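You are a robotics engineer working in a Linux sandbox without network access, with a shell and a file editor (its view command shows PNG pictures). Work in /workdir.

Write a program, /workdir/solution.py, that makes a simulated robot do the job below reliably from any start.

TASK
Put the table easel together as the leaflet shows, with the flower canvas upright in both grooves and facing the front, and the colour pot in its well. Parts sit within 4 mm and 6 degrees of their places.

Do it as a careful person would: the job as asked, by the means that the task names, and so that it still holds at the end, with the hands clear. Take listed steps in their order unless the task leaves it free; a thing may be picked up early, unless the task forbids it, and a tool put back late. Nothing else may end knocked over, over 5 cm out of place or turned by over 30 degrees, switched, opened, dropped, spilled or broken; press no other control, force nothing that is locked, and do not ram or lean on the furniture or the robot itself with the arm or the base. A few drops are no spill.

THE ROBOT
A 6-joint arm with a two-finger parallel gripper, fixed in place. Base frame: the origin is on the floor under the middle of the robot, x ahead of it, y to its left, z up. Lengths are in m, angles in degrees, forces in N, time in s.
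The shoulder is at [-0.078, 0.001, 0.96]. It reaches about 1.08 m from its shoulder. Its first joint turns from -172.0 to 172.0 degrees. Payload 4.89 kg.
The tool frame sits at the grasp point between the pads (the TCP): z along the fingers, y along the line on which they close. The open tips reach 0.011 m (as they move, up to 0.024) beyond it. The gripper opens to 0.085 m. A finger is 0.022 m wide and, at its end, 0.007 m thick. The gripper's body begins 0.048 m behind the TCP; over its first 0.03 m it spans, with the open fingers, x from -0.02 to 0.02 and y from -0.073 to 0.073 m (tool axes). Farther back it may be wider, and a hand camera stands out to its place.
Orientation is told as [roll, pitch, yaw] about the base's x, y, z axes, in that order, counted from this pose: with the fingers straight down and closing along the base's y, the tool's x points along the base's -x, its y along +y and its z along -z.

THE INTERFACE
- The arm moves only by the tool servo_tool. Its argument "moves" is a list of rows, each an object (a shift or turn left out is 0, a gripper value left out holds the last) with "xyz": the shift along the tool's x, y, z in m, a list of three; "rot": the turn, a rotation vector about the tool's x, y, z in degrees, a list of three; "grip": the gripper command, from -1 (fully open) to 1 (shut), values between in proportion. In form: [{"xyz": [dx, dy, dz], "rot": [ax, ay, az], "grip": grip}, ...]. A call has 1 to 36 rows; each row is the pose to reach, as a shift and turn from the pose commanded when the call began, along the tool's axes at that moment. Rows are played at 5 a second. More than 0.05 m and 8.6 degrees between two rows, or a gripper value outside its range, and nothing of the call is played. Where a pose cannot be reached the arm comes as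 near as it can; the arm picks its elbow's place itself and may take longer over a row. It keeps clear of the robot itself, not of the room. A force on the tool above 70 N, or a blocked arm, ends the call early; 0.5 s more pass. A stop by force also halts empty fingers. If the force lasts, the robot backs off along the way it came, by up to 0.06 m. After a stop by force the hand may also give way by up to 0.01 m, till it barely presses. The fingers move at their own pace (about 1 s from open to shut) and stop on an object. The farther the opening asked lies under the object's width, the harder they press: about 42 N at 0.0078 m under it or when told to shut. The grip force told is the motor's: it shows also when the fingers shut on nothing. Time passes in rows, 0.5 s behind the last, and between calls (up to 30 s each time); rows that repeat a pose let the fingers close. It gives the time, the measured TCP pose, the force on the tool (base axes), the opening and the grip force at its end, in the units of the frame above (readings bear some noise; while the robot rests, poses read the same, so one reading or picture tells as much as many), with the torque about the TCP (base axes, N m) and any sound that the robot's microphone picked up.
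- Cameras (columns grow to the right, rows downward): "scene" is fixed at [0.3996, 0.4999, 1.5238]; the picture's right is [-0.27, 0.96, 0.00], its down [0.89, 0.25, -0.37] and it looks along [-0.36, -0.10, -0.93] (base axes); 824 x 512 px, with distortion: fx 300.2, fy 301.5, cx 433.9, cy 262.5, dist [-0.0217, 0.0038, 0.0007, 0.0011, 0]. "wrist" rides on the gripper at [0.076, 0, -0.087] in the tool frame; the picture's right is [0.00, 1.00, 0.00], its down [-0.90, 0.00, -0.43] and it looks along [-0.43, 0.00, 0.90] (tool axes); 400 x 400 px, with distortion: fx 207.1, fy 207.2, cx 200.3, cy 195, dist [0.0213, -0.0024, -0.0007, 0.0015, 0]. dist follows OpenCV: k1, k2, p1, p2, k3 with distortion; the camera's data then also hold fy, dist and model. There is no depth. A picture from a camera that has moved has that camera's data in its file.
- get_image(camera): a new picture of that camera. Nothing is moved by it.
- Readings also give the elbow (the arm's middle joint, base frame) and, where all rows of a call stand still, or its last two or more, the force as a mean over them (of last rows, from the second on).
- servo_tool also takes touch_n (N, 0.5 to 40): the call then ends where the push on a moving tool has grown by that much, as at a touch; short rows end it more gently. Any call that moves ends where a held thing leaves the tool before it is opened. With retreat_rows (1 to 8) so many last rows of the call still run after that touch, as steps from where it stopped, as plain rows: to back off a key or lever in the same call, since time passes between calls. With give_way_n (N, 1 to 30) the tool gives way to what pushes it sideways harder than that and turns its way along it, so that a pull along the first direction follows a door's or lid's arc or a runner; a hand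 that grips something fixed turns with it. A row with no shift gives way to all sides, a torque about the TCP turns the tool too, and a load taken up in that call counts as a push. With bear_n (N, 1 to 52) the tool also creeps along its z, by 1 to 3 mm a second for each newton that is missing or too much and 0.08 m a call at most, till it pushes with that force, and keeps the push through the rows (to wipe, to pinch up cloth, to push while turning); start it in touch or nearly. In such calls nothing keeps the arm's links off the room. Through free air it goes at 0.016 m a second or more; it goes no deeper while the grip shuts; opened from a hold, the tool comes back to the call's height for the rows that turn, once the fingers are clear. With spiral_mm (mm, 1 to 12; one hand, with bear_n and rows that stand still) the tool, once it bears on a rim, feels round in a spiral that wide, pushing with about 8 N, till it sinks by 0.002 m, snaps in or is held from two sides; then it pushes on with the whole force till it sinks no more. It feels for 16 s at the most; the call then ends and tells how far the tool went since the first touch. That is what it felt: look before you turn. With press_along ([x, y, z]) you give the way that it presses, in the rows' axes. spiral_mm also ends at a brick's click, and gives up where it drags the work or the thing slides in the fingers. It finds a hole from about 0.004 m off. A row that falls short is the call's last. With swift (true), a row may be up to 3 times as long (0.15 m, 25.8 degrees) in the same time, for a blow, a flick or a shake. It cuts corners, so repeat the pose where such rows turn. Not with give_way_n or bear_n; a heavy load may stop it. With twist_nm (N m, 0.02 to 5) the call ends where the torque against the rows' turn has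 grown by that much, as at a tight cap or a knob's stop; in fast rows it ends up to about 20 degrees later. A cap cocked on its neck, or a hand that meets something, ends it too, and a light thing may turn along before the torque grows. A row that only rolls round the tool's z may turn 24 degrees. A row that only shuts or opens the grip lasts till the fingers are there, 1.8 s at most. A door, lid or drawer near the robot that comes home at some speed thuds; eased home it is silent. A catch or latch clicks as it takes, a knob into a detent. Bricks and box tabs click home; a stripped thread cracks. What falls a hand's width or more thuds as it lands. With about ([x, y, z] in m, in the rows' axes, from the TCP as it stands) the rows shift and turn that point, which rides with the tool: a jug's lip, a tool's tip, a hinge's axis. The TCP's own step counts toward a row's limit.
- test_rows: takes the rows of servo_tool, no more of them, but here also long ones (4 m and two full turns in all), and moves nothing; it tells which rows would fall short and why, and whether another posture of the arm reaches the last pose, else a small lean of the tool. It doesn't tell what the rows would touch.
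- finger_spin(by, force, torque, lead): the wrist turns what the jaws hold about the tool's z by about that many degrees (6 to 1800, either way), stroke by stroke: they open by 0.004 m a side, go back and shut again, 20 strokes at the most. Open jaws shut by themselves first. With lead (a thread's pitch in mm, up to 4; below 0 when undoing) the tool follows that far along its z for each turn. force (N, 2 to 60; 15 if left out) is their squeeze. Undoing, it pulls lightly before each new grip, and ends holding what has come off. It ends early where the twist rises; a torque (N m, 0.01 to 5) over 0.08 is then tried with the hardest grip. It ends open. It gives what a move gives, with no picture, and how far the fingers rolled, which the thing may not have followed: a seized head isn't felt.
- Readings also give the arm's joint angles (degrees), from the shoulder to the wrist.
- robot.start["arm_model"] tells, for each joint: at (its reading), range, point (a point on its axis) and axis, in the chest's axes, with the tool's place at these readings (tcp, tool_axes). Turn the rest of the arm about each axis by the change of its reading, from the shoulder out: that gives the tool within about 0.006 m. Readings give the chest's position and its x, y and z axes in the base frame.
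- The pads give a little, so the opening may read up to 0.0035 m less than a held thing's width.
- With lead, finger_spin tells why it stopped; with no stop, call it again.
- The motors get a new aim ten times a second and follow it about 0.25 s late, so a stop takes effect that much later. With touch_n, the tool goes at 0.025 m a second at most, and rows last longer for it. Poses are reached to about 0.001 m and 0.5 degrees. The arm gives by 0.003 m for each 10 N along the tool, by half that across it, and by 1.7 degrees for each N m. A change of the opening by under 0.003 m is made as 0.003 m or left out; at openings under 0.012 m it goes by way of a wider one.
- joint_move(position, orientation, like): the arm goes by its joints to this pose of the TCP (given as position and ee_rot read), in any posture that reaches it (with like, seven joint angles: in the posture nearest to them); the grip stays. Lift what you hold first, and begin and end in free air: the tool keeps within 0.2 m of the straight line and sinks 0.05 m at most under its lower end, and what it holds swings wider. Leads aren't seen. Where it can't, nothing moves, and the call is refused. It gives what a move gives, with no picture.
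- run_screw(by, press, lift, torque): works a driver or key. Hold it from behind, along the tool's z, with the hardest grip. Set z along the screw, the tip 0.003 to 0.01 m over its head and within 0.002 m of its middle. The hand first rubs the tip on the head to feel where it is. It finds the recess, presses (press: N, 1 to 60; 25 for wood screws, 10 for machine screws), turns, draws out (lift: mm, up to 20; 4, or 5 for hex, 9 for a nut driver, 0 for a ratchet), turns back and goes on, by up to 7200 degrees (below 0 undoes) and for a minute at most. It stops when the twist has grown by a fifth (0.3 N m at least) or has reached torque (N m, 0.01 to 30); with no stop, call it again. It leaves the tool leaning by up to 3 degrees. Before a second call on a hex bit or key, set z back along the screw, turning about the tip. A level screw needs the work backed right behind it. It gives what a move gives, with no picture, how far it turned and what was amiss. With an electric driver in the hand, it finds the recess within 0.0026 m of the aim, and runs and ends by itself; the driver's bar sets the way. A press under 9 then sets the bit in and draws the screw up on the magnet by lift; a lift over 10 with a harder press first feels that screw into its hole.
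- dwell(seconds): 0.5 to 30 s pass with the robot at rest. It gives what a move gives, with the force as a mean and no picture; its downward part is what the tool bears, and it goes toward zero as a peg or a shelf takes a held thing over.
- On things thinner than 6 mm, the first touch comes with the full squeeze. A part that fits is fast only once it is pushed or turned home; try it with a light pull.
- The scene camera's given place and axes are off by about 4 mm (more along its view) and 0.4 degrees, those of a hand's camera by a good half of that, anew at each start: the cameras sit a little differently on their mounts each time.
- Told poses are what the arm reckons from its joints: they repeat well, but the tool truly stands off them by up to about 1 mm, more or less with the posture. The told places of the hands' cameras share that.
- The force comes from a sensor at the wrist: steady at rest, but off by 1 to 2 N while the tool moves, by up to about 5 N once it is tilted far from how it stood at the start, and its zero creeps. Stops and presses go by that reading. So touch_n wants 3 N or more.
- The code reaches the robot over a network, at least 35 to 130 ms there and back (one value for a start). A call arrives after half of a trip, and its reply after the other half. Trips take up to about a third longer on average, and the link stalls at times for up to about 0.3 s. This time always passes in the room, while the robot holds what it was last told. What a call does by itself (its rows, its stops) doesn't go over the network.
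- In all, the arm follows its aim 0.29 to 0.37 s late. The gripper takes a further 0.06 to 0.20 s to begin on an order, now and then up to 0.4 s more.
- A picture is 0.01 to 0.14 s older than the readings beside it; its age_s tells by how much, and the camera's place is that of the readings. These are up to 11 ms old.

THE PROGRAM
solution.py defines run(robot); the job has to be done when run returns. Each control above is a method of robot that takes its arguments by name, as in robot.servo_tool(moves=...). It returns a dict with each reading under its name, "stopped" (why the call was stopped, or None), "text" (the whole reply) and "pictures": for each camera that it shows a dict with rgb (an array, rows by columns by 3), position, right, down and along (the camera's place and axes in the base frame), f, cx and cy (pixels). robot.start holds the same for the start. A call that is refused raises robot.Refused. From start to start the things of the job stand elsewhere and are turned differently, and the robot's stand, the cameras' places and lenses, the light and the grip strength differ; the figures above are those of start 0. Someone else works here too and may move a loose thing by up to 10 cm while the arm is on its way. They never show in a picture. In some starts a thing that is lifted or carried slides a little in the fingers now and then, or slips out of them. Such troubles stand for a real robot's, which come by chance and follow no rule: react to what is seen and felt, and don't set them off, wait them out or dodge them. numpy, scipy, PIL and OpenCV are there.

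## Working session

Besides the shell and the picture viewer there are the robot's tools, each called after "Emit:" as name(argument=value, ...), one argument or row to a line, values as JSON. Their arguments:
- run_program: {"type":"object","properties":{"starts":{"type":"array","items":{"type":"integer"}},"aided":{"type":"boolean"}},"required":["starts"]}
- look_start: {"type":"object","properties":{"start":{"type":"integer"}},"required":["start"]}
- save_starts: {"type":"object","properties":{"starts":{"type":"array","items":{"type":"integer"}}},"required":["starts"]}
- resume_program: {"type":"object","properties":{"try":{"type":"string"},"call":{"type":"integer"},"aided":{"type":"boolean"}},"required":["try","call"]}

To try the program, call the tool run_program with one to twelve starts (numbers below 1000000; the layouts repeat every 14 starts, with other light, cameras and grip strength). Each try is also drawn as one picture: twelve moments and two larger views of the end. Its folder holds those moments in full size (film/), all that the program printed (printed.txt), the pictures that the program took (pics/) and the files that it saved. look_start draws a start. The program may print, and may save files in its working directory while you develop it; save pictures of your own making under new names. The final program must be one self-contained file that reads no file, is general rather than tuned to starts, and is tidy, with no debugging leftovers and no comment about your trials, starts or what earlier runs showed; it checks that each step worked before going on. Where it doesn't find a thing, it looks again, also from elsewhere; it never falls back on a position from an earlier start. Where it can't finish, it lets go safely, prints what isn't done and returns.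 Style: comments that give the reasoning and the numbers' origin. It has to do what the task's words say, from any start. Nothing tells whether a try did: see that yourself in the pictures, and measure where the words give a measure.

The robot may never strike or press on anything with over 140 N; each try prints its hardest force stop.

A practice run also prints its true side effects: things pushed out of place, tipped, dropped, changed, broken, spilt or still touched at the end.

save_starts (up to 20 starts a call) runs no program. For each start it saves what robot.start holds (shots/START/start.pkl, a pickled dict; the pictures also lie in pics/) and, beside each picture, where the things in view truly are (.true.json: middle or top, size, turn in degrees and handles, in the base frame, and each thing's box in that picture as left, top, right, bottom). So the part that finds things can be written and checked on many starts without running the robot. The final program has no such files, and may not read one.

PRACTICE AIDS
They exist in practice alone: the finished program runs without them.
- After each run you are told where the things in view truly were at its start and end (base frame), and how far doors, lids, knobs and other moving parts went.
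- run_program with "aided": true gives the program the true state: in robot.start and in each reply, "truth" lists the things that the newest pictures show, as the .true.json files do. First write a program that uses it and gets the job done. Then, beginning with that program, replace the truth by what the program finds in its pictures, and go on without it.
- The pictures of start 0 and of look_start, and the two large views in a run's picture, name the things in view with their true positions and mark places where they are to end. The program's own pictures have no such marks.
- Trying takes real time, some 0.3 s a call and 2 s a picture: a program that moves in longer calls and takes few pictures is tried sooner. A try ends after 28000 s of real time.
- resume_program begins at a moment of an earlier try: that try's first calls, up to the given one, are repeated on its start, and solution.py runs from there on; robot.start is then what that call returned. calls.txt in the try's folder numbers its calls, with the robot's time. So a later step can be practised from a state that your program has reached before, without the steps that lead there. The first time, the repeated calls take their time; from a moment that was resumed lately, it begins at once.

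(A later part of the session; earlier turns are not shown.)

```bash
cd /workdir; for s in 2 6 13 0; do echo "######## $s"; grep -E "^(=====|hold|poke|pressed|direct|stopover|!!|painted|calib|cpu)|heard|out of reach" runs/015_start$s/trace.txt | cut -c1-150 | sed 's/  */ /g; s/\([0-9]\.[0-9][0-9]\)[0-9]*/\1/g' | awk '/^=====/{printf "\n%s: ",$2; next} {printf "%s\n   ",$0}' | grep -v "^ *$" | head -$([ $s = 2 ] && echo 45 || echo 60); done | cut -c1-140
```

```text
######## 2
calibrated [-2.3 2.3 1.4 -1.1 3.1 -0.8] at [444.8 639.6 767.1] tilt 0.1 yaw 0.1 ERR [-0.2 0.6 0.1] true tilt 0 yaw 0.0
post: direct 0.00 0.22 0.11
   hold [80.7 83.4] [-0.1 -0. -0. 0.1 0.3 -0. ] [-1.4 0. 1.3 0.2 2. -0. ]
   hold [80.2 84.5] [-0.2 -0.2 0.1 0.1 0. 0. ] [-2.1 -0.1 2. 0.2 1.9 -0. ]
   poke [0. 0. 0.] height 0.24 [ 0.1 -0.2 0.6]
post: direct 0.01 0.07 0.11
   hold [75.6 79.8] [-0.3 -0.2 0.2 0.1 0.2 0. ] [-1.6 -0.2 1.5 0.1 1.6 0. ]
   hold [79. 81.7] [-0.3 -0.2 0.2 0. -0.2 0. ] [-1.1 -0.3 1.1 -0.1 1.1 0. ]
   poke [0. 0. 0.] height 0.33 [-0.5 -0.1 0.7]
ledge: direct 1.28 0.14 0.11
   hold [80.2 80. ] [-1. -0.1 0.3 0.2 0.2 -0.1] [-1.2 0. 0.4 0.3 0.3 -0.1]
   hold [79. 80.1] [-1. -0.1 0.3 0.2 0.2 -0.1] [-1.2 -0. 0.4 0.3 0.3 -0.1]
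   poke [0. 0. 0.] height 0.11 [0.3 0.8 0.7]
canvas: painted 0.21 None
   direct 1.54 14.98 14.92
   hold [76.4 76. ] [ 0.2 -0.1 -0.4 -0. 0. -0.2] [ 3.8 -0.2 0.2 -0. -1.1 -0.1]
   hold [63.4 63.3] [ 0.4 -0.2 -0.5 -0. 0. -0.2] [ 0.5 -0.3 -1. -0.1 0.6 -0.1]
   poke [0. 0. 0.] height -0.04 [-0.4 0.7 1.1]
   !! amiss: ['post']
clamp: stopover 13.21 21.56 23.28 -18
   hold SLID [43.2 53.5] [ 0.6 -0.3 1.9 -0.1 0.2 -0.9] [ 1.7 2.1 -4.4 7.5 -6.2 -0.8]
   direct 0.16 0.05 0.11
   hold [76.7 78.5] [-0.3 -0. -0. 0. -0.2 -0.1] [-0.2 -0. -0.1 0. -0.5 -0.1]
   hold [86.8 85.6] [-0.3 -0. 0.1 0. -0.2 -0.1] [-0.3 0. 0.7 -0. 0.1 -0.1]
   poke [0. 0. 0.] height 0.10 [-0.3 0.3 0.9]
   !! amiss: ['post', 'canvas']
knob: direct 0.97 0.11 0.11
   hold SLID [75. 87.4] [-0.1 -0. -0.2 -0. -0.2 0. ] [-0.3 -0.1 0.3 -0. -2.3 0. ]
   hold [90.2 88.5] [-0.3 -0.1 0.3 -0. -2.3 0. ] [-0.4 -0.1 0.4 0. -1.9 0. ]
   poke [0. 0. 0.] height 7.39 [ 0. -0.4 1.4]
   poke [0. 0. 0.] height 3.40 [0.1 0.2 1. ]
   pressed 4.80 -3.79
   !! amiss: ['canvas']
knob: direct 9.59 45.00 44.95
   !! knob: found no free way for the hand
knob: direct 9.51 45.00 44.95
   !! knob: found no free way for the hand
knob: direct 9.19 45.00 44.95
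   !! knob: found no free way for the hand
   cpu 35.10
######## 6
calibrated [-3.1 -1.1 -3.6 -1.4 5.3 4.9] at [495.6 539.3 766.3] tilt 0.2 yaw -0.0 ERR [ 0.6 0.3 -0.7] true tilt 0 yaw 0.0
post: direct 0.02 0.16 0.17
   hold [89.2 86.7] [ 0.2 -0.1 -0.4 0. 0.3 -0. ] [-1. -0.1 1. 0. 2.2 -0. ]
   hold [79.9 85.3] [ 0.2 -0.1 -0.3 0.1 0.1 -0. ] [-1.5 -0.3 1.5 -0. 1.7 0. ]
   poke [0. 0. 0.] height -0.13 [-0.7 -0.1 0.6]
post: direct 0.03 0.28 0.17
   hold [79. 83.8] [-0. -0.1 0.3 -0. 0.2 0. ] [-1.6 -0.4 2.1 -0.2 1.9 0. ]
   hold [81.2 87.1] [-0.1 -0.2 0.3 -0. -0. 0. ] [-1.4 -0.6 1.9 -0.3 1.5 0. ]
   poke [0. 0. 0.] height 0.37 [-0.7 -0.3 1.2]
ledge: direct 1.65 0.44 0.17
   hold [75.2 73.4] [-0.2 -0.2 1.2 -0. 0.4 -0. ] [-0.2 -0.3 1.3 -0.1 0.6 -0.1]
   hold [84.4 84.3] [ 0.2 -0.2 0.6 -0. -0.4 -0. ] [ 0.3 -0.3 0.5 -0.1 -0.7 -0.1]
   poke [0. 0. 0.] height 0.39 [-0.5 -0.4 0.1]
canvas: painted 0.22 None
   direct 0.75 0.18 0.17
   hold [80.1 83.4] [-0.2 -0.3 0.3 -0.1 -0.1 -0. ] [-0.6 -0.3 1.9 -0.2 -0.1 -0.1]
   hold [53.1 55.2] [-0.2 -0.3 0. -0.1 0.1 -0.1] [-0.2 -0.4 -0.9 -0.1 -0.4 0.1]
   poke [0. 0. 0.] height 0.19 [-0.4 -0.8 0.7]
clamp: direct 0.10 0.05 0.17
   hold [88.2 84.9] [-0.1 -0.3 0.1 -0. -0.3 0.1] [ 0.1 -0.3 0.1 -0. -0.7 0.1]
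   hold [88.1 90.9] [-0.4 -0.3 1.2 -0. -0.2 0.1] [-0.2 -0.3 1.6 -0. -0.5 0.1]
   poke [0. 0. 0.] height 0.69 [-0.3 -0.7 1.3]
   !! amiss: ['canvas']
knob: direct 0.80 0.08 0.17
   hold SLID [72.2 89.2] [ 0.5 -0.1 0.8 -0. -0.2 -0. ] [ 0.1 -0.2 1.6 -0. -2.5 -0. ]
   hold [88. 88.1] [ 0.1 -0.2 1.6 -0. -2.5 0. ] [ 0.2 -0.3 1.5 0. -2.3 0. ]
   poke [0. 0. 0.] height 8.32 [-0.2 -0.8 0.9]
   poke [0. 0. 0.] height 6.32 [ 0. -0.1 1.8]
   pressed 9.19 -6.70
   !! amiss: ['canvas']
knob: direct 8.50 44.98 44.82
   hold [62.4 70.2] [ 0.8 -0.1 -0.4 -0. 0.1 -0.1] [ 0. -0.3 0.1 -0. 3.7 -0. ]
   hold [73.2 74. ] [ 0.7 -0.1 -0.4 -0. 0.1 -0.1] [ 1. -0.3 -1.4 -0.1 1.1 -0.1]
   poke [0. 0. 0.] height 10.76 [-0.5 -3. 0.1]
   poke [0. 0. 0.] height 8.83 [-0.2 -2.8 -0.2]
   pressed 8.50 -8.23
   !! amiss: ['canvas', 'clamp bar']
colour: direct 1.74 0.01 0.17
   hold [57. 64.7] [ 2.7 -0.1 -1.5 0. -0.2 -0. ] [ 11.1 -0.5 -6.4 -0.1 -12. -0.1]
   hold [62.9 66.2] [ 2.4 -0.1 -1.9 0. -0. -0. ] [ 11.4 -0.4 -7.1 -0. -10. -0. ]
   poke [0. 0. 0.] height 6.14 [-0.9 -0.4 0.5]
   hold [61. 66.6] [ 2.4 -0. -1.9 0. -0. -0. ] [11.3 -0.4 -7. -0.1 -9.9 -0.1]
   poke [-1.6 0. 0. ] height -0.18 [-0.9 0.1 0.5]
   !! amiss: ['canvas', 'clamp bar', 'knob', 'knob']
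   cpu 32.19
######## 13
calibrated [ 1.3 1.7 -4.1 0.9 3.4 2.6] at [589.8 455.6 766.3] tilt 0.1 yaw -45.0 ERR [-0.2 -0.4 -0.7] true tilt 0 yaw -45.0
post: direct 0.02 0.23 0.08
   hold SLID [76.6 85.2] [-0.2 -0. -0.1 0.1 0.2 -0. ] [-1.8 0. 1.6 0.2 2.1 -0. ]
   hold SLID [78.5 94.8] [-1.8 0. 1.6 0.2 2.3 -0. ] [-4.1 -0.2 3.6 0.4 0.7 0. ]
   poke [0. 0. 0.] height -1.47 [ 0.3 -0.5 -1.2]
post: direct 0.02 0.17 0.08
   hold [77. 77.2] [ 0.4 -0.1 0.2 0. 0.2 -0. ] [-1.2 -0.2 1.8 -0. 2. 0. ]
   hold SLID [76.1 85.5] [ 0.4 -0. 0.2 0. 0.5 -0. ] [-0.8 -0. 1.4 0.1 1.6 -0. ]
   poke [0. 0. 0.] height 28.81 [-0.6 0.2 0.4]
   hold [87.6 87.1] [-0.8 -0. 1.5 0.1 1.9 -0. ] [-1.5 -0.1 2.2 0. 2.3 -0. ]
   poke [-1.6 0. 0. ] height 28.86 [-0.4 0.4 0.1]
   hold [81.4 77.1] [-0.8 -0.1 1.4 0. 1.6 0. ] [-1.4 -0.1 2.1 0.1 2.6 -0. ]
   poke [1.6 0. 0. ] height 29.10 [-0.6 0.3 -0.2]
   hold [82.2 86.8] [-0.8 -0.1 1.4 0. 1.9 0. ] [-1.5 -0.2 2.2 -0.1 2.6 0. ]
   poke [-0.8 -1.4 0. ] height -0.70 [-0.2 -0.1 0.3]
ledge: direct 2.04 0.05 0.08
   hold [78.4 78.5] [ 0.3 -0.2 -0.2 0. -0. 0.3] [ 0.4 -0.2 -0.4 0. -0.1 0.4]
   hold [86.5 86.2] [ 0.4 -0.1 -0.3 0. -0.3 0.3] [ 0.5 -0.1 -0.5 0. -0.5 0.4]
   poke [0. 0. 0.] height 0.49 [-0.4 -0.2 0.1]
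canvas: painted 0.19 None
   direct 0.85 0.12 0.08
   hold [93.6 95.1] [-0.1 -0.2 -0.1 -0.1 0.2 -0.1] [ 0. -0.3 -0.6 -0.1 0.5 -0. ]
   hold [47.3 48.7] [ 0.2 0.1 0.4 0. -0.2 0.1] [ 1.3 -0. 6.8 -0.1 5.7 0.2]
   poke [0. 0. 0.] height -0.66 [-0.6 -0.5 -0.1]
clamp: direct 0.63 0.07 0.08
   hold [88. 89.9] [-0.4 0. 1.4 -0. -0.5 -0.2] [-0.5 -0.2 3.2 -0. 0.2 -0. ]
   hold [81.8 86.1] [-0.3 0.1 1.2 0. -0.3 -0.2] [-0.2 -0.1 3.2 -0. -0.1 0. ]
   poke [0. 0. 0.] height 2.56 [-0.6 0.1 1.2]
knob: direct 0.81 0.05 0.08
   !! knob: the fingers did not get the knob
knob: direct 0.81 0.05 0.08
   hold SLID [74.3 88.7] [ 0.3 -0. -0.1 -0. -0.2 -0. ] [ 0.1 -0.1 0.4 0.1 -2.3 0. ]
   hold [87.7 91.4] [-0.4 -0.2 -0.5 0.1 -2.2 0. ] [-0.2 -0.2 -0.9 0.1 -2.1 0. ]
   poke [0. 0. 0.] height 6.45 [-0.4 0.2 0.2]
   poke [0. 0. 0.] height 6.25 [-0.4 0.3 -0.3]
   pressed 8.39 -6.65
   !! amiss: ['canvas']
knob: direct 2.32 15.03 15.03
   hold SLID [56.4 82.4] [-0. -0.1 -0.3 -0. -0.1 0. ] [-0.9 -0.2 1.5 -0. -3.3 0. ]
   hold [80.2 80.1] [-0.9 -0.2 1.4 -0. -3.3 0. ] [-0.8 -0.2 1.2 0. -3.4 0. ]
   poke [0. 0. 0.] height 12.55 [-0.2 0.7 -0.1]
   hold [80.2 84.1] [-0.9 -0.2 1.5 -0. -3.3 0. ] [-1.6 -0.2 2.4 0. -2.8 0. ]
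   poke [-1.6 0. 0. ] height 12.13 [-0.8 0.4 0. ]
   hold [77.6 82.4] [-0.9 -0.2 1.5 -0. -3.4 0. ] [-0.4 -0.2 0.7 0.1 -4. 0. ]
   poke [1.6 0. 0. ] height 12.41 [-0.6 0.2 0.1]
   hold [82.7 88.5] [-0.9 -0.2 1.5 -0. -3.3 0. ] [-1.6 -0.2 2.4 0. -2.5 0. ]
   poke [-0.8 -1.4 0. ] height 12.42 [-0.5 0.1 0.5]
   hold [77.5 81.2] [-0.9 -0.2 1.5 -0. -3.3 0. ] [-1.3 -0.2 2. 0. -3.1 0. ]
   poke [-0.8 1.4 0. ] height 8.53 [-0.4 0. 0.6]
   poke [-0. 0. 0.] height 8.33 [-0.4 0.9 0.7]
   pressed 11.09 -9.12
   !! amiss: ['canvas']
colour: direct 1.62 0.02 0.08
   hold [51.8 56.7] [-1.1 0. -0.4 0. 0. 0. ] [-2. 0.1 0.9 0.7 -0.8 0. ]
   hold [61.8 63.8] [-1. -0.1 -0.7 0. -0.1 0. ] [ 8.3 0.2 -6.7 0.4 -10.1 0.1]
   poke [0. 0. 0.] height 0.43 [-0.2 0.4 0.2]
   !! amiss: ['canvas']
   cpu 34.87
######## 0
calibrated [ 1.1 0.6 -2.7 -3.1 -0.1 -1.8] at [545.3 639.6 766.8] tilt 0.0 yaw 0.1 ERR [ 0.3 0.6 -0.2] true tilt 0 yaw 0.0
post: direct 0.00 0.06 0.02
   hold [81.5 88.4] [ 0.5 0.1 0.5 -0.1 0.2 0. ] [-1.7 0.2 2.9 -0.1 2.1 -0. ]
   hold [76.1 83.2] [ 0.5 0.1 0.5 -0.1 -0. 0. ] [-1.3 0.1 2.4 -0.2 1.8 0. ]
   poke [0. 0. 0.] height -0.19 [0.4 0.3 0.6]
post: direct 0.00 0.02 0.02
   hold [86. 89.2] [-0.2 0.1 0.2 -0. 0.2 -0. ] [-2.2 0.3 2.4 0.1 2.3 -0. ]
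   hold [82.3 87.1] [-0.2 0.1 0.2 -0. 0.1 -0. ] [-1.6 0.3 1.9 0.1 1.8 -0. ]
   poke [0. 0. 0.] height 0.00 [ 0. 0. -0.3]
ledge: direct 1.33 0.10 0.02
   hold [77.1 76.7] [-1.1 0.1 0.8 -0.1 -0.1 -0. ] [-1.2 0.1 0.9 -0.1 -0.1 -0.1]
   hold [76.2 74.9] [-1.2 0.1 0.9 -0.1 0. -0. ] [-1.3 0.1 1. -0.1 -0. -0. ]
   poke [0. 0. 0.] height -0.14 [-0.1 0. 0. ]
canvas: painted 0.14 None
   stopover 4.19 29.99 29.98 0
   hold [58.8 58.4] [ 0.5 0.1 0.2 -0. 0. 0.1] [ 0.4 0.1 -1.3 -0. 0.8 0.1]
   painted 0.12 None
   direct 0.31 0.45 0.02
   hold [67.9 70.4] [-0.2 0.1 0.2 0.1 -0.1 0.1] [-0.5 0.2 1.2 0.1 -0.2 -0. ]
   hold [56.7 56.6] [-0.1 0.1 0.1 0. 0.1 0. ] [-0.3 0.1 -0.1 0.1 -0.5 -0. ]
   poke [0. 0. 0.] height 0.28 [-0.5 0.2 -0.5]
clamp: direct 0.20 0.06 0.02
   hold [85.2 85.5] [0.1 0.2 0.3 0. 0.2 0.1] [-0. 0.2 0.9 0. 0.8 0.1]
   hold [83. 82.7] [ 0.3 0.2 0.4 0. -0. 0.1] [0.3 0.2 0.8 0. 0.2 0.1]
   poke [0. 0. 0.] height 0.09 [-0.4 0.8 0.6]
   !! amiss: ['canvas']
knob: direct 0.83 0.10 0.02
   hold SLID [63.7 85.8] [-0.1 0.1 0.6 0. -0.2 -0. ] [-0.3 0.2 1.1 0.1 -2.3 0. ]
   hold [86.3 86.3] [-0.3 0.2 1.1 0.1 -2.3 0. ] [-0.2 0.2 0.9 0.1 -2.3 0. ]
   poke [0. 0. 0.] height 6.70 [-0.3 0.7 0. ]
   poke [0. 0. 0.] height 4.40 [-0.1 0. 0.6]
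   pressed 7.29 -5.13
   !! amiss: ['canvas']
knob: direct 1.82 0.11 0.02
   hold SLID [73.7 92.2] [ 0.1 0.1 0.7 0. -0.2 -0. ] [-0.2 0.2 1.5 0. -2.6 -0. ]
   hold [79.5 79.4] [-0.2 0.2 1.5 0. -2.6 -0. ] [ 0.1 0.3 1.3 0.1 -2.8 -0. ]
   poke [0. 0. 0.] height 8.51 [0. 0.2 0.4]
   poke [0. 0. 0.] height 6.81 [0.2 0.5 1.1]
   pressed 9.39 -7.40
   !! amiss: ['canvas']
colour: direct 1.71 0.05 0.02
   hold [53.9 46.6] [ 0.1 0. 0.2 -0. -0.1 -0. ] [ 7.6 0.2 -3.9 -0.2 -11.6 -0. ]
   hold [54.9 58.9] [ 0. 0. 0.3 -0. -0.1 -0. ] [ 8.6 -0. -5.1 -0.3 -9.7 -0. ]
   poke [0. 0. 0.] height -0.82 [-0.1 0.4 0.6]
   cpu 35.82
```

```bash
cd /workdir && ls && wc -l src/* && cat build.py && cat tmp/hook.py
```

```text
build.py
pics
runs
shots
solution.py
src
start0
tmp
  215 src/a_geometry.py
   70 src/b_models.py
  144 src/c_vision.py
  130 src/d_fit.py
  142 src/e_arm.py
   65 src/f_parts.py
  141 src/g_room.py
   95 src/h_find.py
  114 src/h_plan.py
  172 src/i_look.py
  227 src/j_hand.py
   64 src/k_job.py
 1579 total
import glob,sys,re
s=''.join(open(f).read() for f in sorted(glob.glob('/workdir/src/*.py')))
if 'dev' in sys.argv: s+=open('/workdir/tmp/hook.py').read()
else: s=re.sub(r'(?m)^ *note\(.*\n','',s)
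compile(s,'solution.py','exec')
open('/workdir/solution.py','w').write(s); print(len(s.split('\n')),'lines')


_plain_run = run
def run(robot):
    import pickle, time, builtins
    global print
    log = [("start", {}, robot.start)]
    trace = open("trace.txt", "w")
    def note(*a):
        builtins.print(*a, file=trace, flush=True)
    def loud(*a):
        note("!!", *a); builtins.print(*a)
    print = loud
    globals()["note"] = note
    class Spy:
        start, Refused = robot.start, robot.Refused
        def __getattr__(self, name):
            def call(**k):
                r = getattr(robot, name)(**k)
                log.append((name, k, r))
                if name != "get_image":
                    m = k.get("moves", [{}])
                    note("   #%d %s t=%.1f n=%d %s p=%s r=%s F=%s gap=%s %s" % (len(log) - 1, name[:5], r["clock"], len(m), {a: b for a, b in k.items() if a != "moves"} or ("grip" if "grip" in m[0] else ""), r["position"], r["ee_rot"], r["wrist_force"], r["finger_gap"], (r["stopped"] or "")[:70]), " ".join(l[:150] for l in r["text"].split("\n") if "sound" in l or "heard" in l or "out of reach" in l))
                else:
                    note("   #%d picture %d" % (len(log) - 1, sum(l[0] == "get_image" for l in log)))
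                    globals()["TRUTH"] = r.get("truth")
                return r
            return call
    np.set_printoptions(precision=1, suppress=True, linewidth=200)
    try:
        _plain_run(Spy())
    finally:
        pickle.dump(log, open("log.pkl", "wb"))
        note("cpu", time.process_time())


TRUTH = None
def err(shape, pose):
    """Offset of an estimate from the nearest true thing of its kind, in mm."""
    name = {POST: "post", KNOB: "knob", LEDGE: "ledge", CANVAS: "canvas", BAR: "bar", POT: "pot", FOOT: "foot"}[shape]
    m = apply(pose, shape.middle)
    if shape is FOOT: m = apply(pose, [0, -0.0075, 0.018])
    c = [t for t in TRUTH or [] if t["name"].split()[-1] == name]
    s = "at %s tilt %.1f yaw %.1f" % (m * 1000, angle(pose[:3, 2], Z), heading(pose))
    if c:
        t = min(c, key=lambda t: np.linalg.norm(m - t["centre"]))
        s += " ERR %s true tilt %s yaw %s" % ((m - t["centre"]) * 1000, t["tilt"], t["yaw"])
    return s
```

```bash
cd /workdir && cat src/a_geometry.py src/b_models.py src/c_vision.py
```

```text
import collections
import contextlib
import dataclasses
import functools
import itertools

import cv2
import numpy as np
from scipy import ndimage
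from scipy.spatial.transform import Rotation

MM = 0.001
X, Y, Z = np.eye(3)


class Trouble(Exception):
    """A step did not work out; the caller may look again and retry."""


# ----------------------------------------------------------------------------
# Rigid frames, as 4 x 4 matrices
# ----------------------------------------------------------------------------

def frame(origin=(0, 0, 0), axes=np.eye(3)):
    pose = np.eye(4)
    pose[:3, :3], pose[:3, 3] = axes, origin
    return pose


def shift(x=0.0, y=0.0, z=0.0):
    return frame((x, y, z))


def turn(axis, degrees):
    return frame(axes=Rotation.from_rotvec(np.radians(degrees) * np.asarray(axis, float)).as_matrix())


def twist(six):
    """A shift (m) and a rotation vector (rad) as a frame."""
    return frame(six[:3], Rotation.from_rotvec(six[3:]).as_matrix())


def untwist(pose):
    return np.r_[pose[:3, 3], Rotation.from_matrix(pose[:3, :3]).as_rotvec()]


def inverse(pose):
    return frame(-pose[:3, :3].T @ pose[:3, 3], pose[:3, :3].T)


def apply(pose, points):
    return np.asarray(points) @ pose[:3, :3].T + pose[:3, 3]


def unit(vectors):
    return vectors / np.maximum(np.linalg.norm(vectors, axis=-1, keepdims=True), 1e-12)


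def heading(pose):
    """The direction of the frame's x axis seen from above, in degrees."""
    return np.degrees(np.arctan2(pose[1, 0], pose[0, 0]))


def angle(a, b):
    return np.degrees(np.arccos(np.clip(unit(a) @ unit(b), -1, 1)))


def apart(a, b):
    return np.linalg.norm(a[:3, 3] - b[:3, 3])


def line(a, b, step):
    """Evenly spaced frames from just after a up to b."""
    count, change = max(1, int(np.ceil(apart(a, b) / step))), untwist(inverse(a) @ b)
    return [a @ twist(change * k / count) for k in range(1, count + 1)]


def upended(pose, direction):
    """The frame swung the short way, about its origin, till its z points along direction."""
    swing = Rotation.align_vectors([direction], [pose[:3, 2]])[0]
    return frame(pose[:3, 3], swing.as_matrix() @ pose[:3, :3])


# ----------------------------------------------------------------------------
# Solid models, which serve both to find things in pictures and to keep clear of them
# ----------------------------------------------------------------------------

class Shape:
    """A union of simple solids, given in mm.

    boxes:  (x0, x1, y0, y1, z0, z1)
    lathes: (x, y, outline), convex bodies turned about z; outline lists (radius, z) upward
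    rims:   (x, y, z, radius), the mouths of holes
    """

    def __init__(self, boxes=(), lathes=(), rims=(), spacing=3.0):
        self.boxes = np.array(boxes, float).reshape(-1, 3, 2) * MM
        self.lathes = [(np.array([x, y, 0.0]) * MM, np.array(outline, float) * MM) for x, y, outline in lathes]
        self.rims = np.array(rims, float).reshape(-1, 4) * MM
        self.spacing = spacing * MM
        self.sharp = self._sharp_edges()
        self.hulls = [np.array(list(itertools.product(*box))) for box in self.boxes]
        self.hulls += [np.vstack([self._ring(centre + z * Z, r, 16)[0] for r, z in outline])
                       for centre, outline in self.lathes]
        self.corners = np.vstack(self.hulls)
        self.middle = (self.corners.min(0) + self.corners.max(0)) / 2
        self.radius = np.linalg.norm(self.corners - self.middle, axis=1).max()

    def skin(self):
        """Points all over the surface, 7 mm apart at most."""
        def marks(low, high):
            return np.linspace(low, high, int(np.ceil((high - low) / (7 * MM))) + 1)

        found = []
        for box in self.boxes:
            grid = np.stack(np.meshgrid(*(marks(*span) for span in box)), -1).reshape(-1, 3)
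            found.append(grid[np.isclose(grid[:, :, None], box).any((1, 2))])
        for centre, outline in self.lathes:
            radius = outline[:, 0].max()
            found += [self._ring(centre + z * Z, radius, max(12, int(radius / MM)))[0]
                      for z in marks(outline[0, 1], outline[-1, 1])]
        points = np.vstack(found)
        return points[self.distance(points) > -0.1 * MM]

    def core(self):
        """Points well inside the shape: wherever they are seen from, the picture has the shape's colour."""
        points = np.random.default_rng(0).uniform(self.corners.min(0), self.corners.max(0), (4000, 3))
        return points[self.distance(points) < -2 * MM][:200]

    def resting(self, up):
        """The pose in which the shape stands on the origin with this axis of its own upward."""
        pose = frame(axes=Rotation.align_vectors([Z], [up])[0].as_matrix())
        return shift(*-apply(pose, self.middle)[:2], -apply(pose, self.corners)[:, 2].min()) @ pose

    def _ring(self, centre, radius, count=None):
        count = count or max(24, int(2 * np.pi * radius / self.spacing))
        phi = np.arange(count) * 2 * np.pi / count
        outward = np.c_[np.cos(phi), np.sin(phi), 0 * phi]
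        return centre + radius * outward, np.cross(Z, outward)

    def _sharp_edges(self):
        """Points and tangents along the rims and along those box edges that are no flat seams."""
        found = [np.zeros((2, 0, 3))] + [self._ring(rim[:3], rim[3]) for rim in self.rims]
        for box, k in itertools.product(self.boxes, range(3)):
            i, j = (k + 1) % 3, (k + 2) % 3
            count = max(1, round((box[k, 1] - box[k, 0]) / self.spacing))
            for a, b in itertools.product(box[i], box[j]):
                points = np.zeros((count, 3))
                points[:, i], points[:, j] = a, b
                points[:, k] = box[k, 0] + (np.arange(count) + 0.5) / count * (box[k, 1] - box[k, 0])
                # At a true edge one or three of the four quadrants round it are solid.
                solid = sum(self.distance(points + 0.1 * MM * (u * np.eye(3)[i] + v * np.eye(3)[j])) < 0
                            for u in (-1, 1) for v in (-1, 1))
                points = points[solid % 2 == 1]
                found.append((points, np.tile(np.eye(3)[k], (len(points), 1))))
        return [np.vstack(column) for column in zip(*found)]

    def _turned_edges(self, centre, outline, eye):
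        """Where a lathe turns away from the eye, and its sharp circles that face the eye."""
        profile = np.vstack([[0, outline[0, 1]], outline, [0, outline[-1, 1]]])
        normals = unit(np.diff(profile, axis=0) @ [[0, -1], [1, 0]])
        eye = eye - centre
        for k, (r, z) in enumerate(outline):
            points, tangents = self._ring(z * Z, r)
            radial = np.cross(tangents, Z) @ eye - r
            below, above = (n[0] * radial + n[1] * (eye[2] - z) > 0 for n in normals[k:k + 2])
            keep = below | above if normals[k] @ normals[k + 1] < 0.6 else below ^ above
            yield centre + points[keep], tangents[keep]
        for (r0, z0), (r1, z1), n in zip(outline, outline[1:], normals[1:]):
            cosine = (r0 - n[1] * (eye[2] - z0) / max(n[0], 1e-6)) / max(np.hypot(*eye[:2]), 1e-6)
            if abs(cosine) < 1:
                for phi in np.arctan2(eye[1], eye[0]) + np.arccos(cosine) * np.array([-1, 1]):
                    outward = np.array([np.cos(phi), np.sin(phi), 0])
                    start, run = r0 * outward + z0 * Z, (r1 - r0) * outward + (z1 - z0) * Z
                    count = max(1, round(np.linalg.norm(run) / self.spacing))
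                    yield (centre + start + np.outer((np.arange(count) + 0.5) / count, run),
                           np.tile(unit(run), (count, 1)))

    def edges(self, eye):
        """Points and tangents of the edges that show from the eye (all in the shape's frame)."""
        points, tangents = self.sharp
        facing = self.distance(points + 0.5 * MM * unit(eye - points)) > -0.01 * MM
        found = [(points[facing], tangents[facing])]
        for centre, outline in self.lathes:
            found += self._turned_edges(centre, outline, eye)
        points, tangents = (np.vstack(column) for column in zip(*found))
        seen = ~self.hides(points, eye, boxes_only=True)
        return points[seen], tangents[seen]

    def hides(self, points, eye, margin=-0.05 * MM, boxes_only=False):
        """Which of the points lie behind this shape, grown by the margin, as seen from the eye."""
        def blocks(box, points):
            rays = eye - points + 1e-12
            a, b = (box[:, 0] - margin - points) / rays, (box[:, 1] + margin - points) / rays
            enter, leave = np.minimum(a, b).max(1), np.maximum(a, b).min(1)
            return (enter < leave) & (leave > 0) & (enter < 1)

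        hidden = blocks(np.c_[self.corners.min(0), self.corners.max(0)], points)
        hulls, doubtful = self.hulls[:len(self.boxes) if boxes_only else None], points[hidden]
        hidden[hidden] = np.any([blocks(np.c_[hull.min(0), hull.max(0)], doubtful) for hull in hulls], axis=0)
        return hidden

    def distance(self, points):
        """From each point to the shape, negative inside; lathes count as their enclosing cylinders."""
        nearest = np.full(points.shape[:-1], np.inf)
        gaps = [np.maximum(box[:, 0] - points, points - box[:, 1]) for box in self.boxes]
        for centre, outline in self.lathes:
            radial = np.linalg.norm((points - centre)[..., :2], axis=-1) - outline[:, 0].max()
            axial = np.maximum(outline[0, 1] - points[..., 2], points[..., 2] - outline[-1, 1])
            gaps.append(np.stack([radial, axial], -1))
        for gap in gaps:
            nearest = np.minimum(nearest, np.linalg.norm(np.maximum(gap, 0), axis=-1) + np.minimum(gap.max(-1), 0))
        return nearest


# ----------------------------------------------------------------------------
# The kit. Sizes were measured with the hand camera. Each part has its origin at its
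# underside; x runs to the right as seen from the easel's front, y to the back, z up.
# ----------------------------------------------------------------------------

def slab(half_width, y0, y1, z0, z1):
    return (-half_width, half_width, y0, y1, z0, z1)


def hole_pair(z, radius):
    return [(side * 72, 0, z, radius) for side in (-1, 1)]


PITCH = 72 * MM        # from the easel's middle to either post
POST_LENGTH = 170 * MM
SOCKET_DEPTH = 30 * MM
KNOB_DEPTH = 14 * MM   # how far a post enters its knob
WELL = np.array([0, -40.5, 5]) * MM  # the well's floor, on the ledge

BOARD = Shape([slab(330, -150, 150, -9, 0)], spacing=8)  # its origin is on its top face
POST_STAND = Shape([slab(63, -20, 20, 0, 30)])
CANVAS_STAND = Shape([slab(65, 7, 14, 0, 13), slab(65, -14, -7, 0, 13)])
FOOT = Shape([slab(95, -34, 18, 0, 36), (95, 114.3, -74.3, 59.3, 0, 22), (-114.3, -95, -74.3, 59.3, 0, 22)],
             rims=hole_pair(36, 6.2))
POST = Shape(lathes=[(0, 0, [(4.8, 0), (5.9, 1.5), (5.9, 168.5), (4.8, 170)])], spacing=2)
LEDGE = Shape([slab(92, -14, 14, 0, 14), slab(62, 7, 14, 14, 20), slab(62, -14, -7, 14, 20), slab(60, -62, -14, 0, 5)],
              lathes=[(0, -40.5, [(20, 5.1), (20, 12.5)])],
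              rims=hole_pair(0, 6.8) + hole_pair(14, 6.8) + [(0, -40.5, 12.5, 16.6)])
CANVAS = Shape([slab(60, -6, 6, 0, 90)])
BAR = Shape([slab(92, -14, 14, 6, 20), slab(62, 7, 14, 0, 6), slab(62, -14, -7, 0, 6)],
            rims=hole_pair(6, 6.8) + hole_pair(20, 6.8))
KNOB = Shape(lathes=[(0, 0, [(11.8, 0), (11.8, 20), (8.8, 28)])], rims=[(0, 0, 0, 7)], spacing=2)
POT = Shape(lathes=[(0, 0, [(15.5, 0), (15.5, 27)]), (0, 0, [(14.4, 29), (14.4, 39.5)])], spacing=2)

# The table round the board, and space to keep out of behind it: the tub, the leaning leaflet, the wall.
TABLE = Shape([slab(900, -190, 500, -60, -9)], spacing=500)
BACKGROUND = Shape([(-220, 120, 212, 480, -9, 110), (125, 600, 170, 480, -9, 60), (125, 600, 192, 480, 60, 150),
                    (125, 600, 224, 480, 150, 280), slab(900, 480, 600, -9, 900)], spacing=500)

# The two stands are part of the work board. The foot is loose; its usual place only tells where to look first.
FOOT_ON_BOARD = shift(0, 0.060)
POST_STAND_ON_BOARD = shift(-0.225, 0.090)
CANVAS_STAND_ON_BOARD = shift(0.240, 0.065) @ turn(Z, -90)
USUAL_BOARD_HEIGHT = 0.749  # a 0.74 m table and the 9 mm board; the true height is measured


def fingertip(gap):
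    """How far the tips reach past the TCP: they swing on an arc, 11 mm when open, 24 mm near shut."""
    return (24.6 - 0.0025 * (gap / MM - 12) ** 2) * MM


@functools.cache
def _hand(gap):
    inner, tip = gap / 2, fingertip(gap * MM) / MM
    side = [(-11, 11, inner, inner + 7.5, tip - 14, tip),
            (-11, 11, inner, inner + 13, tip - 38, tip - 14),
            (-20, 20, inner + 2, inner + 26, tip - 58, tip - 38),
            (-20, 20, inner * 0.7, 62 + gap * 0.14, -85, tip - 58)]
    fingers = side + [(x0, x1, -y1, -y0, z0, z1) for x0, x1, y0, y1, z0, z1 in side]
    palm = [(-20, 20, -35, 35, -85, -52)]
    body = [(0, 0, [(38, -200), (38, -78)])]
    rear = [(-55, -33, -18, 18, -125, -85), (38, 70, -5, 5, -125, -100), (62, 100, -15, 15, -118, -80)]
    return Shape(fingers + palm, spacing=50), Shape(fingers + palm + rear, body, spacing=50)


def hand(gap):
    """The hand in the tool frame at this opening: the part that the camera sees, and all of it."""
    return _hand(round(gap / MM))


# ----------------------------------------------------------------------------
# Pictures
# ----------------------------------------------------------------------------

def camera_frame(picture):
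    axes = np.array([picture["right"], picture["down"], picture["along"]]).T
    return frame(picture["position"], Rotation.from_matrix(axes).as_matrix())


class Shot:
    """A picture freed of its lens distortion, with the place it was taken from."""

    def __init__(self, picture, camera, tool=None, gap=None):
        self.camera, self.tool, self.gap = camera, tool, gap
        self.focal = np.array([picture["f"], picture.get("fy", picture["f"])])
        self.centre = np.array([picture["cx"], picture["cy"]])
        self.size = np.array(picture["rgb"].shape[1::-1])
        matrix = np.array([[self.focal[0], 0, self.centre[0]], [0, self.focal[1], self.centre[1]], [0, 0, 1]])
        maps = cv2.initUndistortRectifyMap(matrix, np.array(picture.get("dist", np.zeros(5))), None, matrix,
                                           tuple(self.size), cv2.CV_32FC1)
        self.rgb = cv2.remap(np.asarray(picture["rgb"], np.float32), *maps, cv2.INTER_CUBIC,
                             borderMode=cv2.BORDER_REPLICATE).clip(0, 255)
        # In logarithms, brightness and colour cast are mere offsets.
        self.log = np.log(cv2.GaussianBlur(self.rgb, (0, 0), 0.7) + 6)
        self.masks = {}  # material: its likeness in each pixel, once worked out

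    @property
    def eye(self):
        return self.camera[:3, 3]

    def project(self, points):
        local = apply(inverse(self.camera), points)
        return local[..., :2] / np.maximum(local[..., 2:], 1e-4) * self.focal + self.centre

    def sees(self, points, others=(), border=5):
        """Which points lie in the picture, hidden neither by the hand nor by the other (shape, pose)s."""
        pixels = self.project(points)
        seen = ((pixels > border) & (pixels < self.size - 1 - border)).all(-1)
        covers = [(shape, pose, -0.7 * MM) for shape, pose in others]
        if self.tool is not None:
            covers.append((hand(self.gap)[0], self.tool, 1 * MM))
        for shape, pose, margin in covers:
            back = inverse(pose)
            seen[seen] = ~shape.hides(apply(back, points[seen]), apply(back, self.eye), margin)
        return seen

    def sample(self, image, points):
        pixels = self.project(points).clip(-1, 1e4).astype(np.float32)
        return cv2.remap(image, pixels[..., 0], pixels[..., 1], cv2.INTER_LINEAR, borderMode=cv2.BORDER_REPLICATE)


def ramp(values, low, high):
    return np.clip((values - low) / (high - low), 0, 1).astype(np.float32)


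def warmth(shot):
    """Red over blue: about 0.7 higher on the pine board than on the grey table or the floor."""
    warm = shot.log[..., 0] - shot.log[..., 2]
    return ramp(warm - np.percentile(warm[shot.log[..., 1] > np.log(60)], 25), 0.15, 0.5)


def board_colour(shots, board):
    points = Chart(board, 0.3, 0.13, 0.01).points
    return np.median(np.vstack([shot.sample(shot.log, points)[shot.sees(points)] for shot in shots]), axis=0)


def likeness(shot, white_point, material):
    """How much each pixel looks like the material (0 to 1), judged against the board's colour.

    Typical (red, blue, light) from hand-camera pictures: board (0, 0, 0), table (-0.25, 0.37, -0.2),
    beech (0.13, -0.13, -0.45), walnut (0.15, 0.03, -0.7), knob (0.95, 0.3, -1.1),
    pot lid (-0.16, 0.32, -0.8), canvas (-0.09, 0.22, -0.15).
    """
    colour = shot.log - white_point
    light = colour[..., 1]
    red, blue = colour[..., 0] - light, colour[..., 2] - light
    scarlet = ramp(red, 0.4, 0.65)
    off_line = red + 0.62 * blue  # the board, the table and their blends all have this near 0
    if material == "red":
        return scarlet
    if material == "walnut":
        return ramp(off_line, 0.06, 0.12) * ramp(blue, 0.34, 0.24) * ramp(light, -0.15, -0.4) * (1 - scarlet)
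    if material == "beech":
        return ramp(blue, -0.02, -0.08) * ramp(off_line, 0.16, 0.1)
    if material == "pot":
        return ramp(blue, 0.1, 0.22) * ramp(red, -0.24, -0.2) * ramp(light, -0.2, -0.5) * (1 - scarlet)
    return ramp(blue, 0.06, 0.14) * ramp(red, -0.23, -0.18) * ramp(light, -0.9, -0.6)


# ----------------------------------------------------------------------------
# Coarse search: pictures are laid flat on a level plane and matched with footprints
# ----------------------------------------------------------------------------

class Chart:
    """A level grid of square cells round the origin of a frame."""

    def __init__(self, pose, half_x, half_y, cell):
        self.pose, self.cell = pose, cell
        xs, ys = (np.arange(-round(half / cell), round(half / cell) + 1) * cell for half in (half_x, half_y))
        self.local = np.stack([*np.meshgrid(xs, ys), np.zeros((len(ys), len(xs)))], -1)
        self.points = apply(pose, self.local)

    def paint(self, shots, feature, others=()):
        """The feature's mean over the shots in each cell, and the number of shots that see the cell."""
        total, count = np.zeros((2, *self.points.shape[:2]), np.float32)
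        for shot in shots:
            seen = shot.sees(self.points, others)
            total += seen * shot.sample(feature(shot), self.points)
            count += seen
        return total / np.maximum(count, 1), count

    def match(self, values, known, footprint, radius, band, yaws):
        """The best score in each cell, and its yaw: how much more of the feature lies on the
        footprint than in a band round it. Unseen cells count for half a miss."""
        stamp = Chart(np.eye(4), radius + band, radius + band, self.cell).local
        best, best_yaw = np.full(values.shape, -np.inf), np.zeros(values.shape)
        signed = np.where(known, values - 0.5, 0).astype(np.float32)
        for yaw in yaws:
            inside = footprint(apply(turn(Z, -yaw), stamp))
            around = ~inside & (ndimage.distance_transform_edt(~inside) * self.cell <= band)
            kernel = inside / inside.sum() - around / around.sum()
            score = cv2.filter2D(signed, -1, kernel.astype(np.float32), borderType=cv2.BORDER_CONSTANT)
            best_yaw[score > best] = yaw
            best = np.maximum(best, score)
        return best, best_yaw

    def peaks(self, score, yaw, count, spacing):
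        """The highest local maxima as (score, pose)."""
        top = np.argwhere(score == ndimage.maximum_filter(score, 2 * round(spacing / self.cell) + 1))
        top = sorted(map(tuple, top), key=lambda cell: -score[cell])[:count]
        return [(score[cell], self.pose @ frame(self.local[cell]) @ turn(Z, yaw[cell])) for cell in top]


def guess_board(shots):
    """The likeliest place of the work board within the arm's reach, as (score, pose)."""
    chart = Chart(shift(z=USUAL_BOARD_HEIGHT), 1.2, 1.2, 0.01)
    values, count = chart.paint(shots, warmth)
    score, yaw = chart.match(values, count > 0, lambda points: BOARD.distance(points - 4 * MM * Z) < 0,
                             BOARD.radius, 0.025, range(0, 180, 3))
    score, pose = chart.peaks(score, yaw, 1, 0.1)[0]
    # The board is laid out for whoever stands in front of it.
    return score, pose if pose[:2, 1] @ pose[:2, 3] > 0 else pose @ turn(Z, 180)
```

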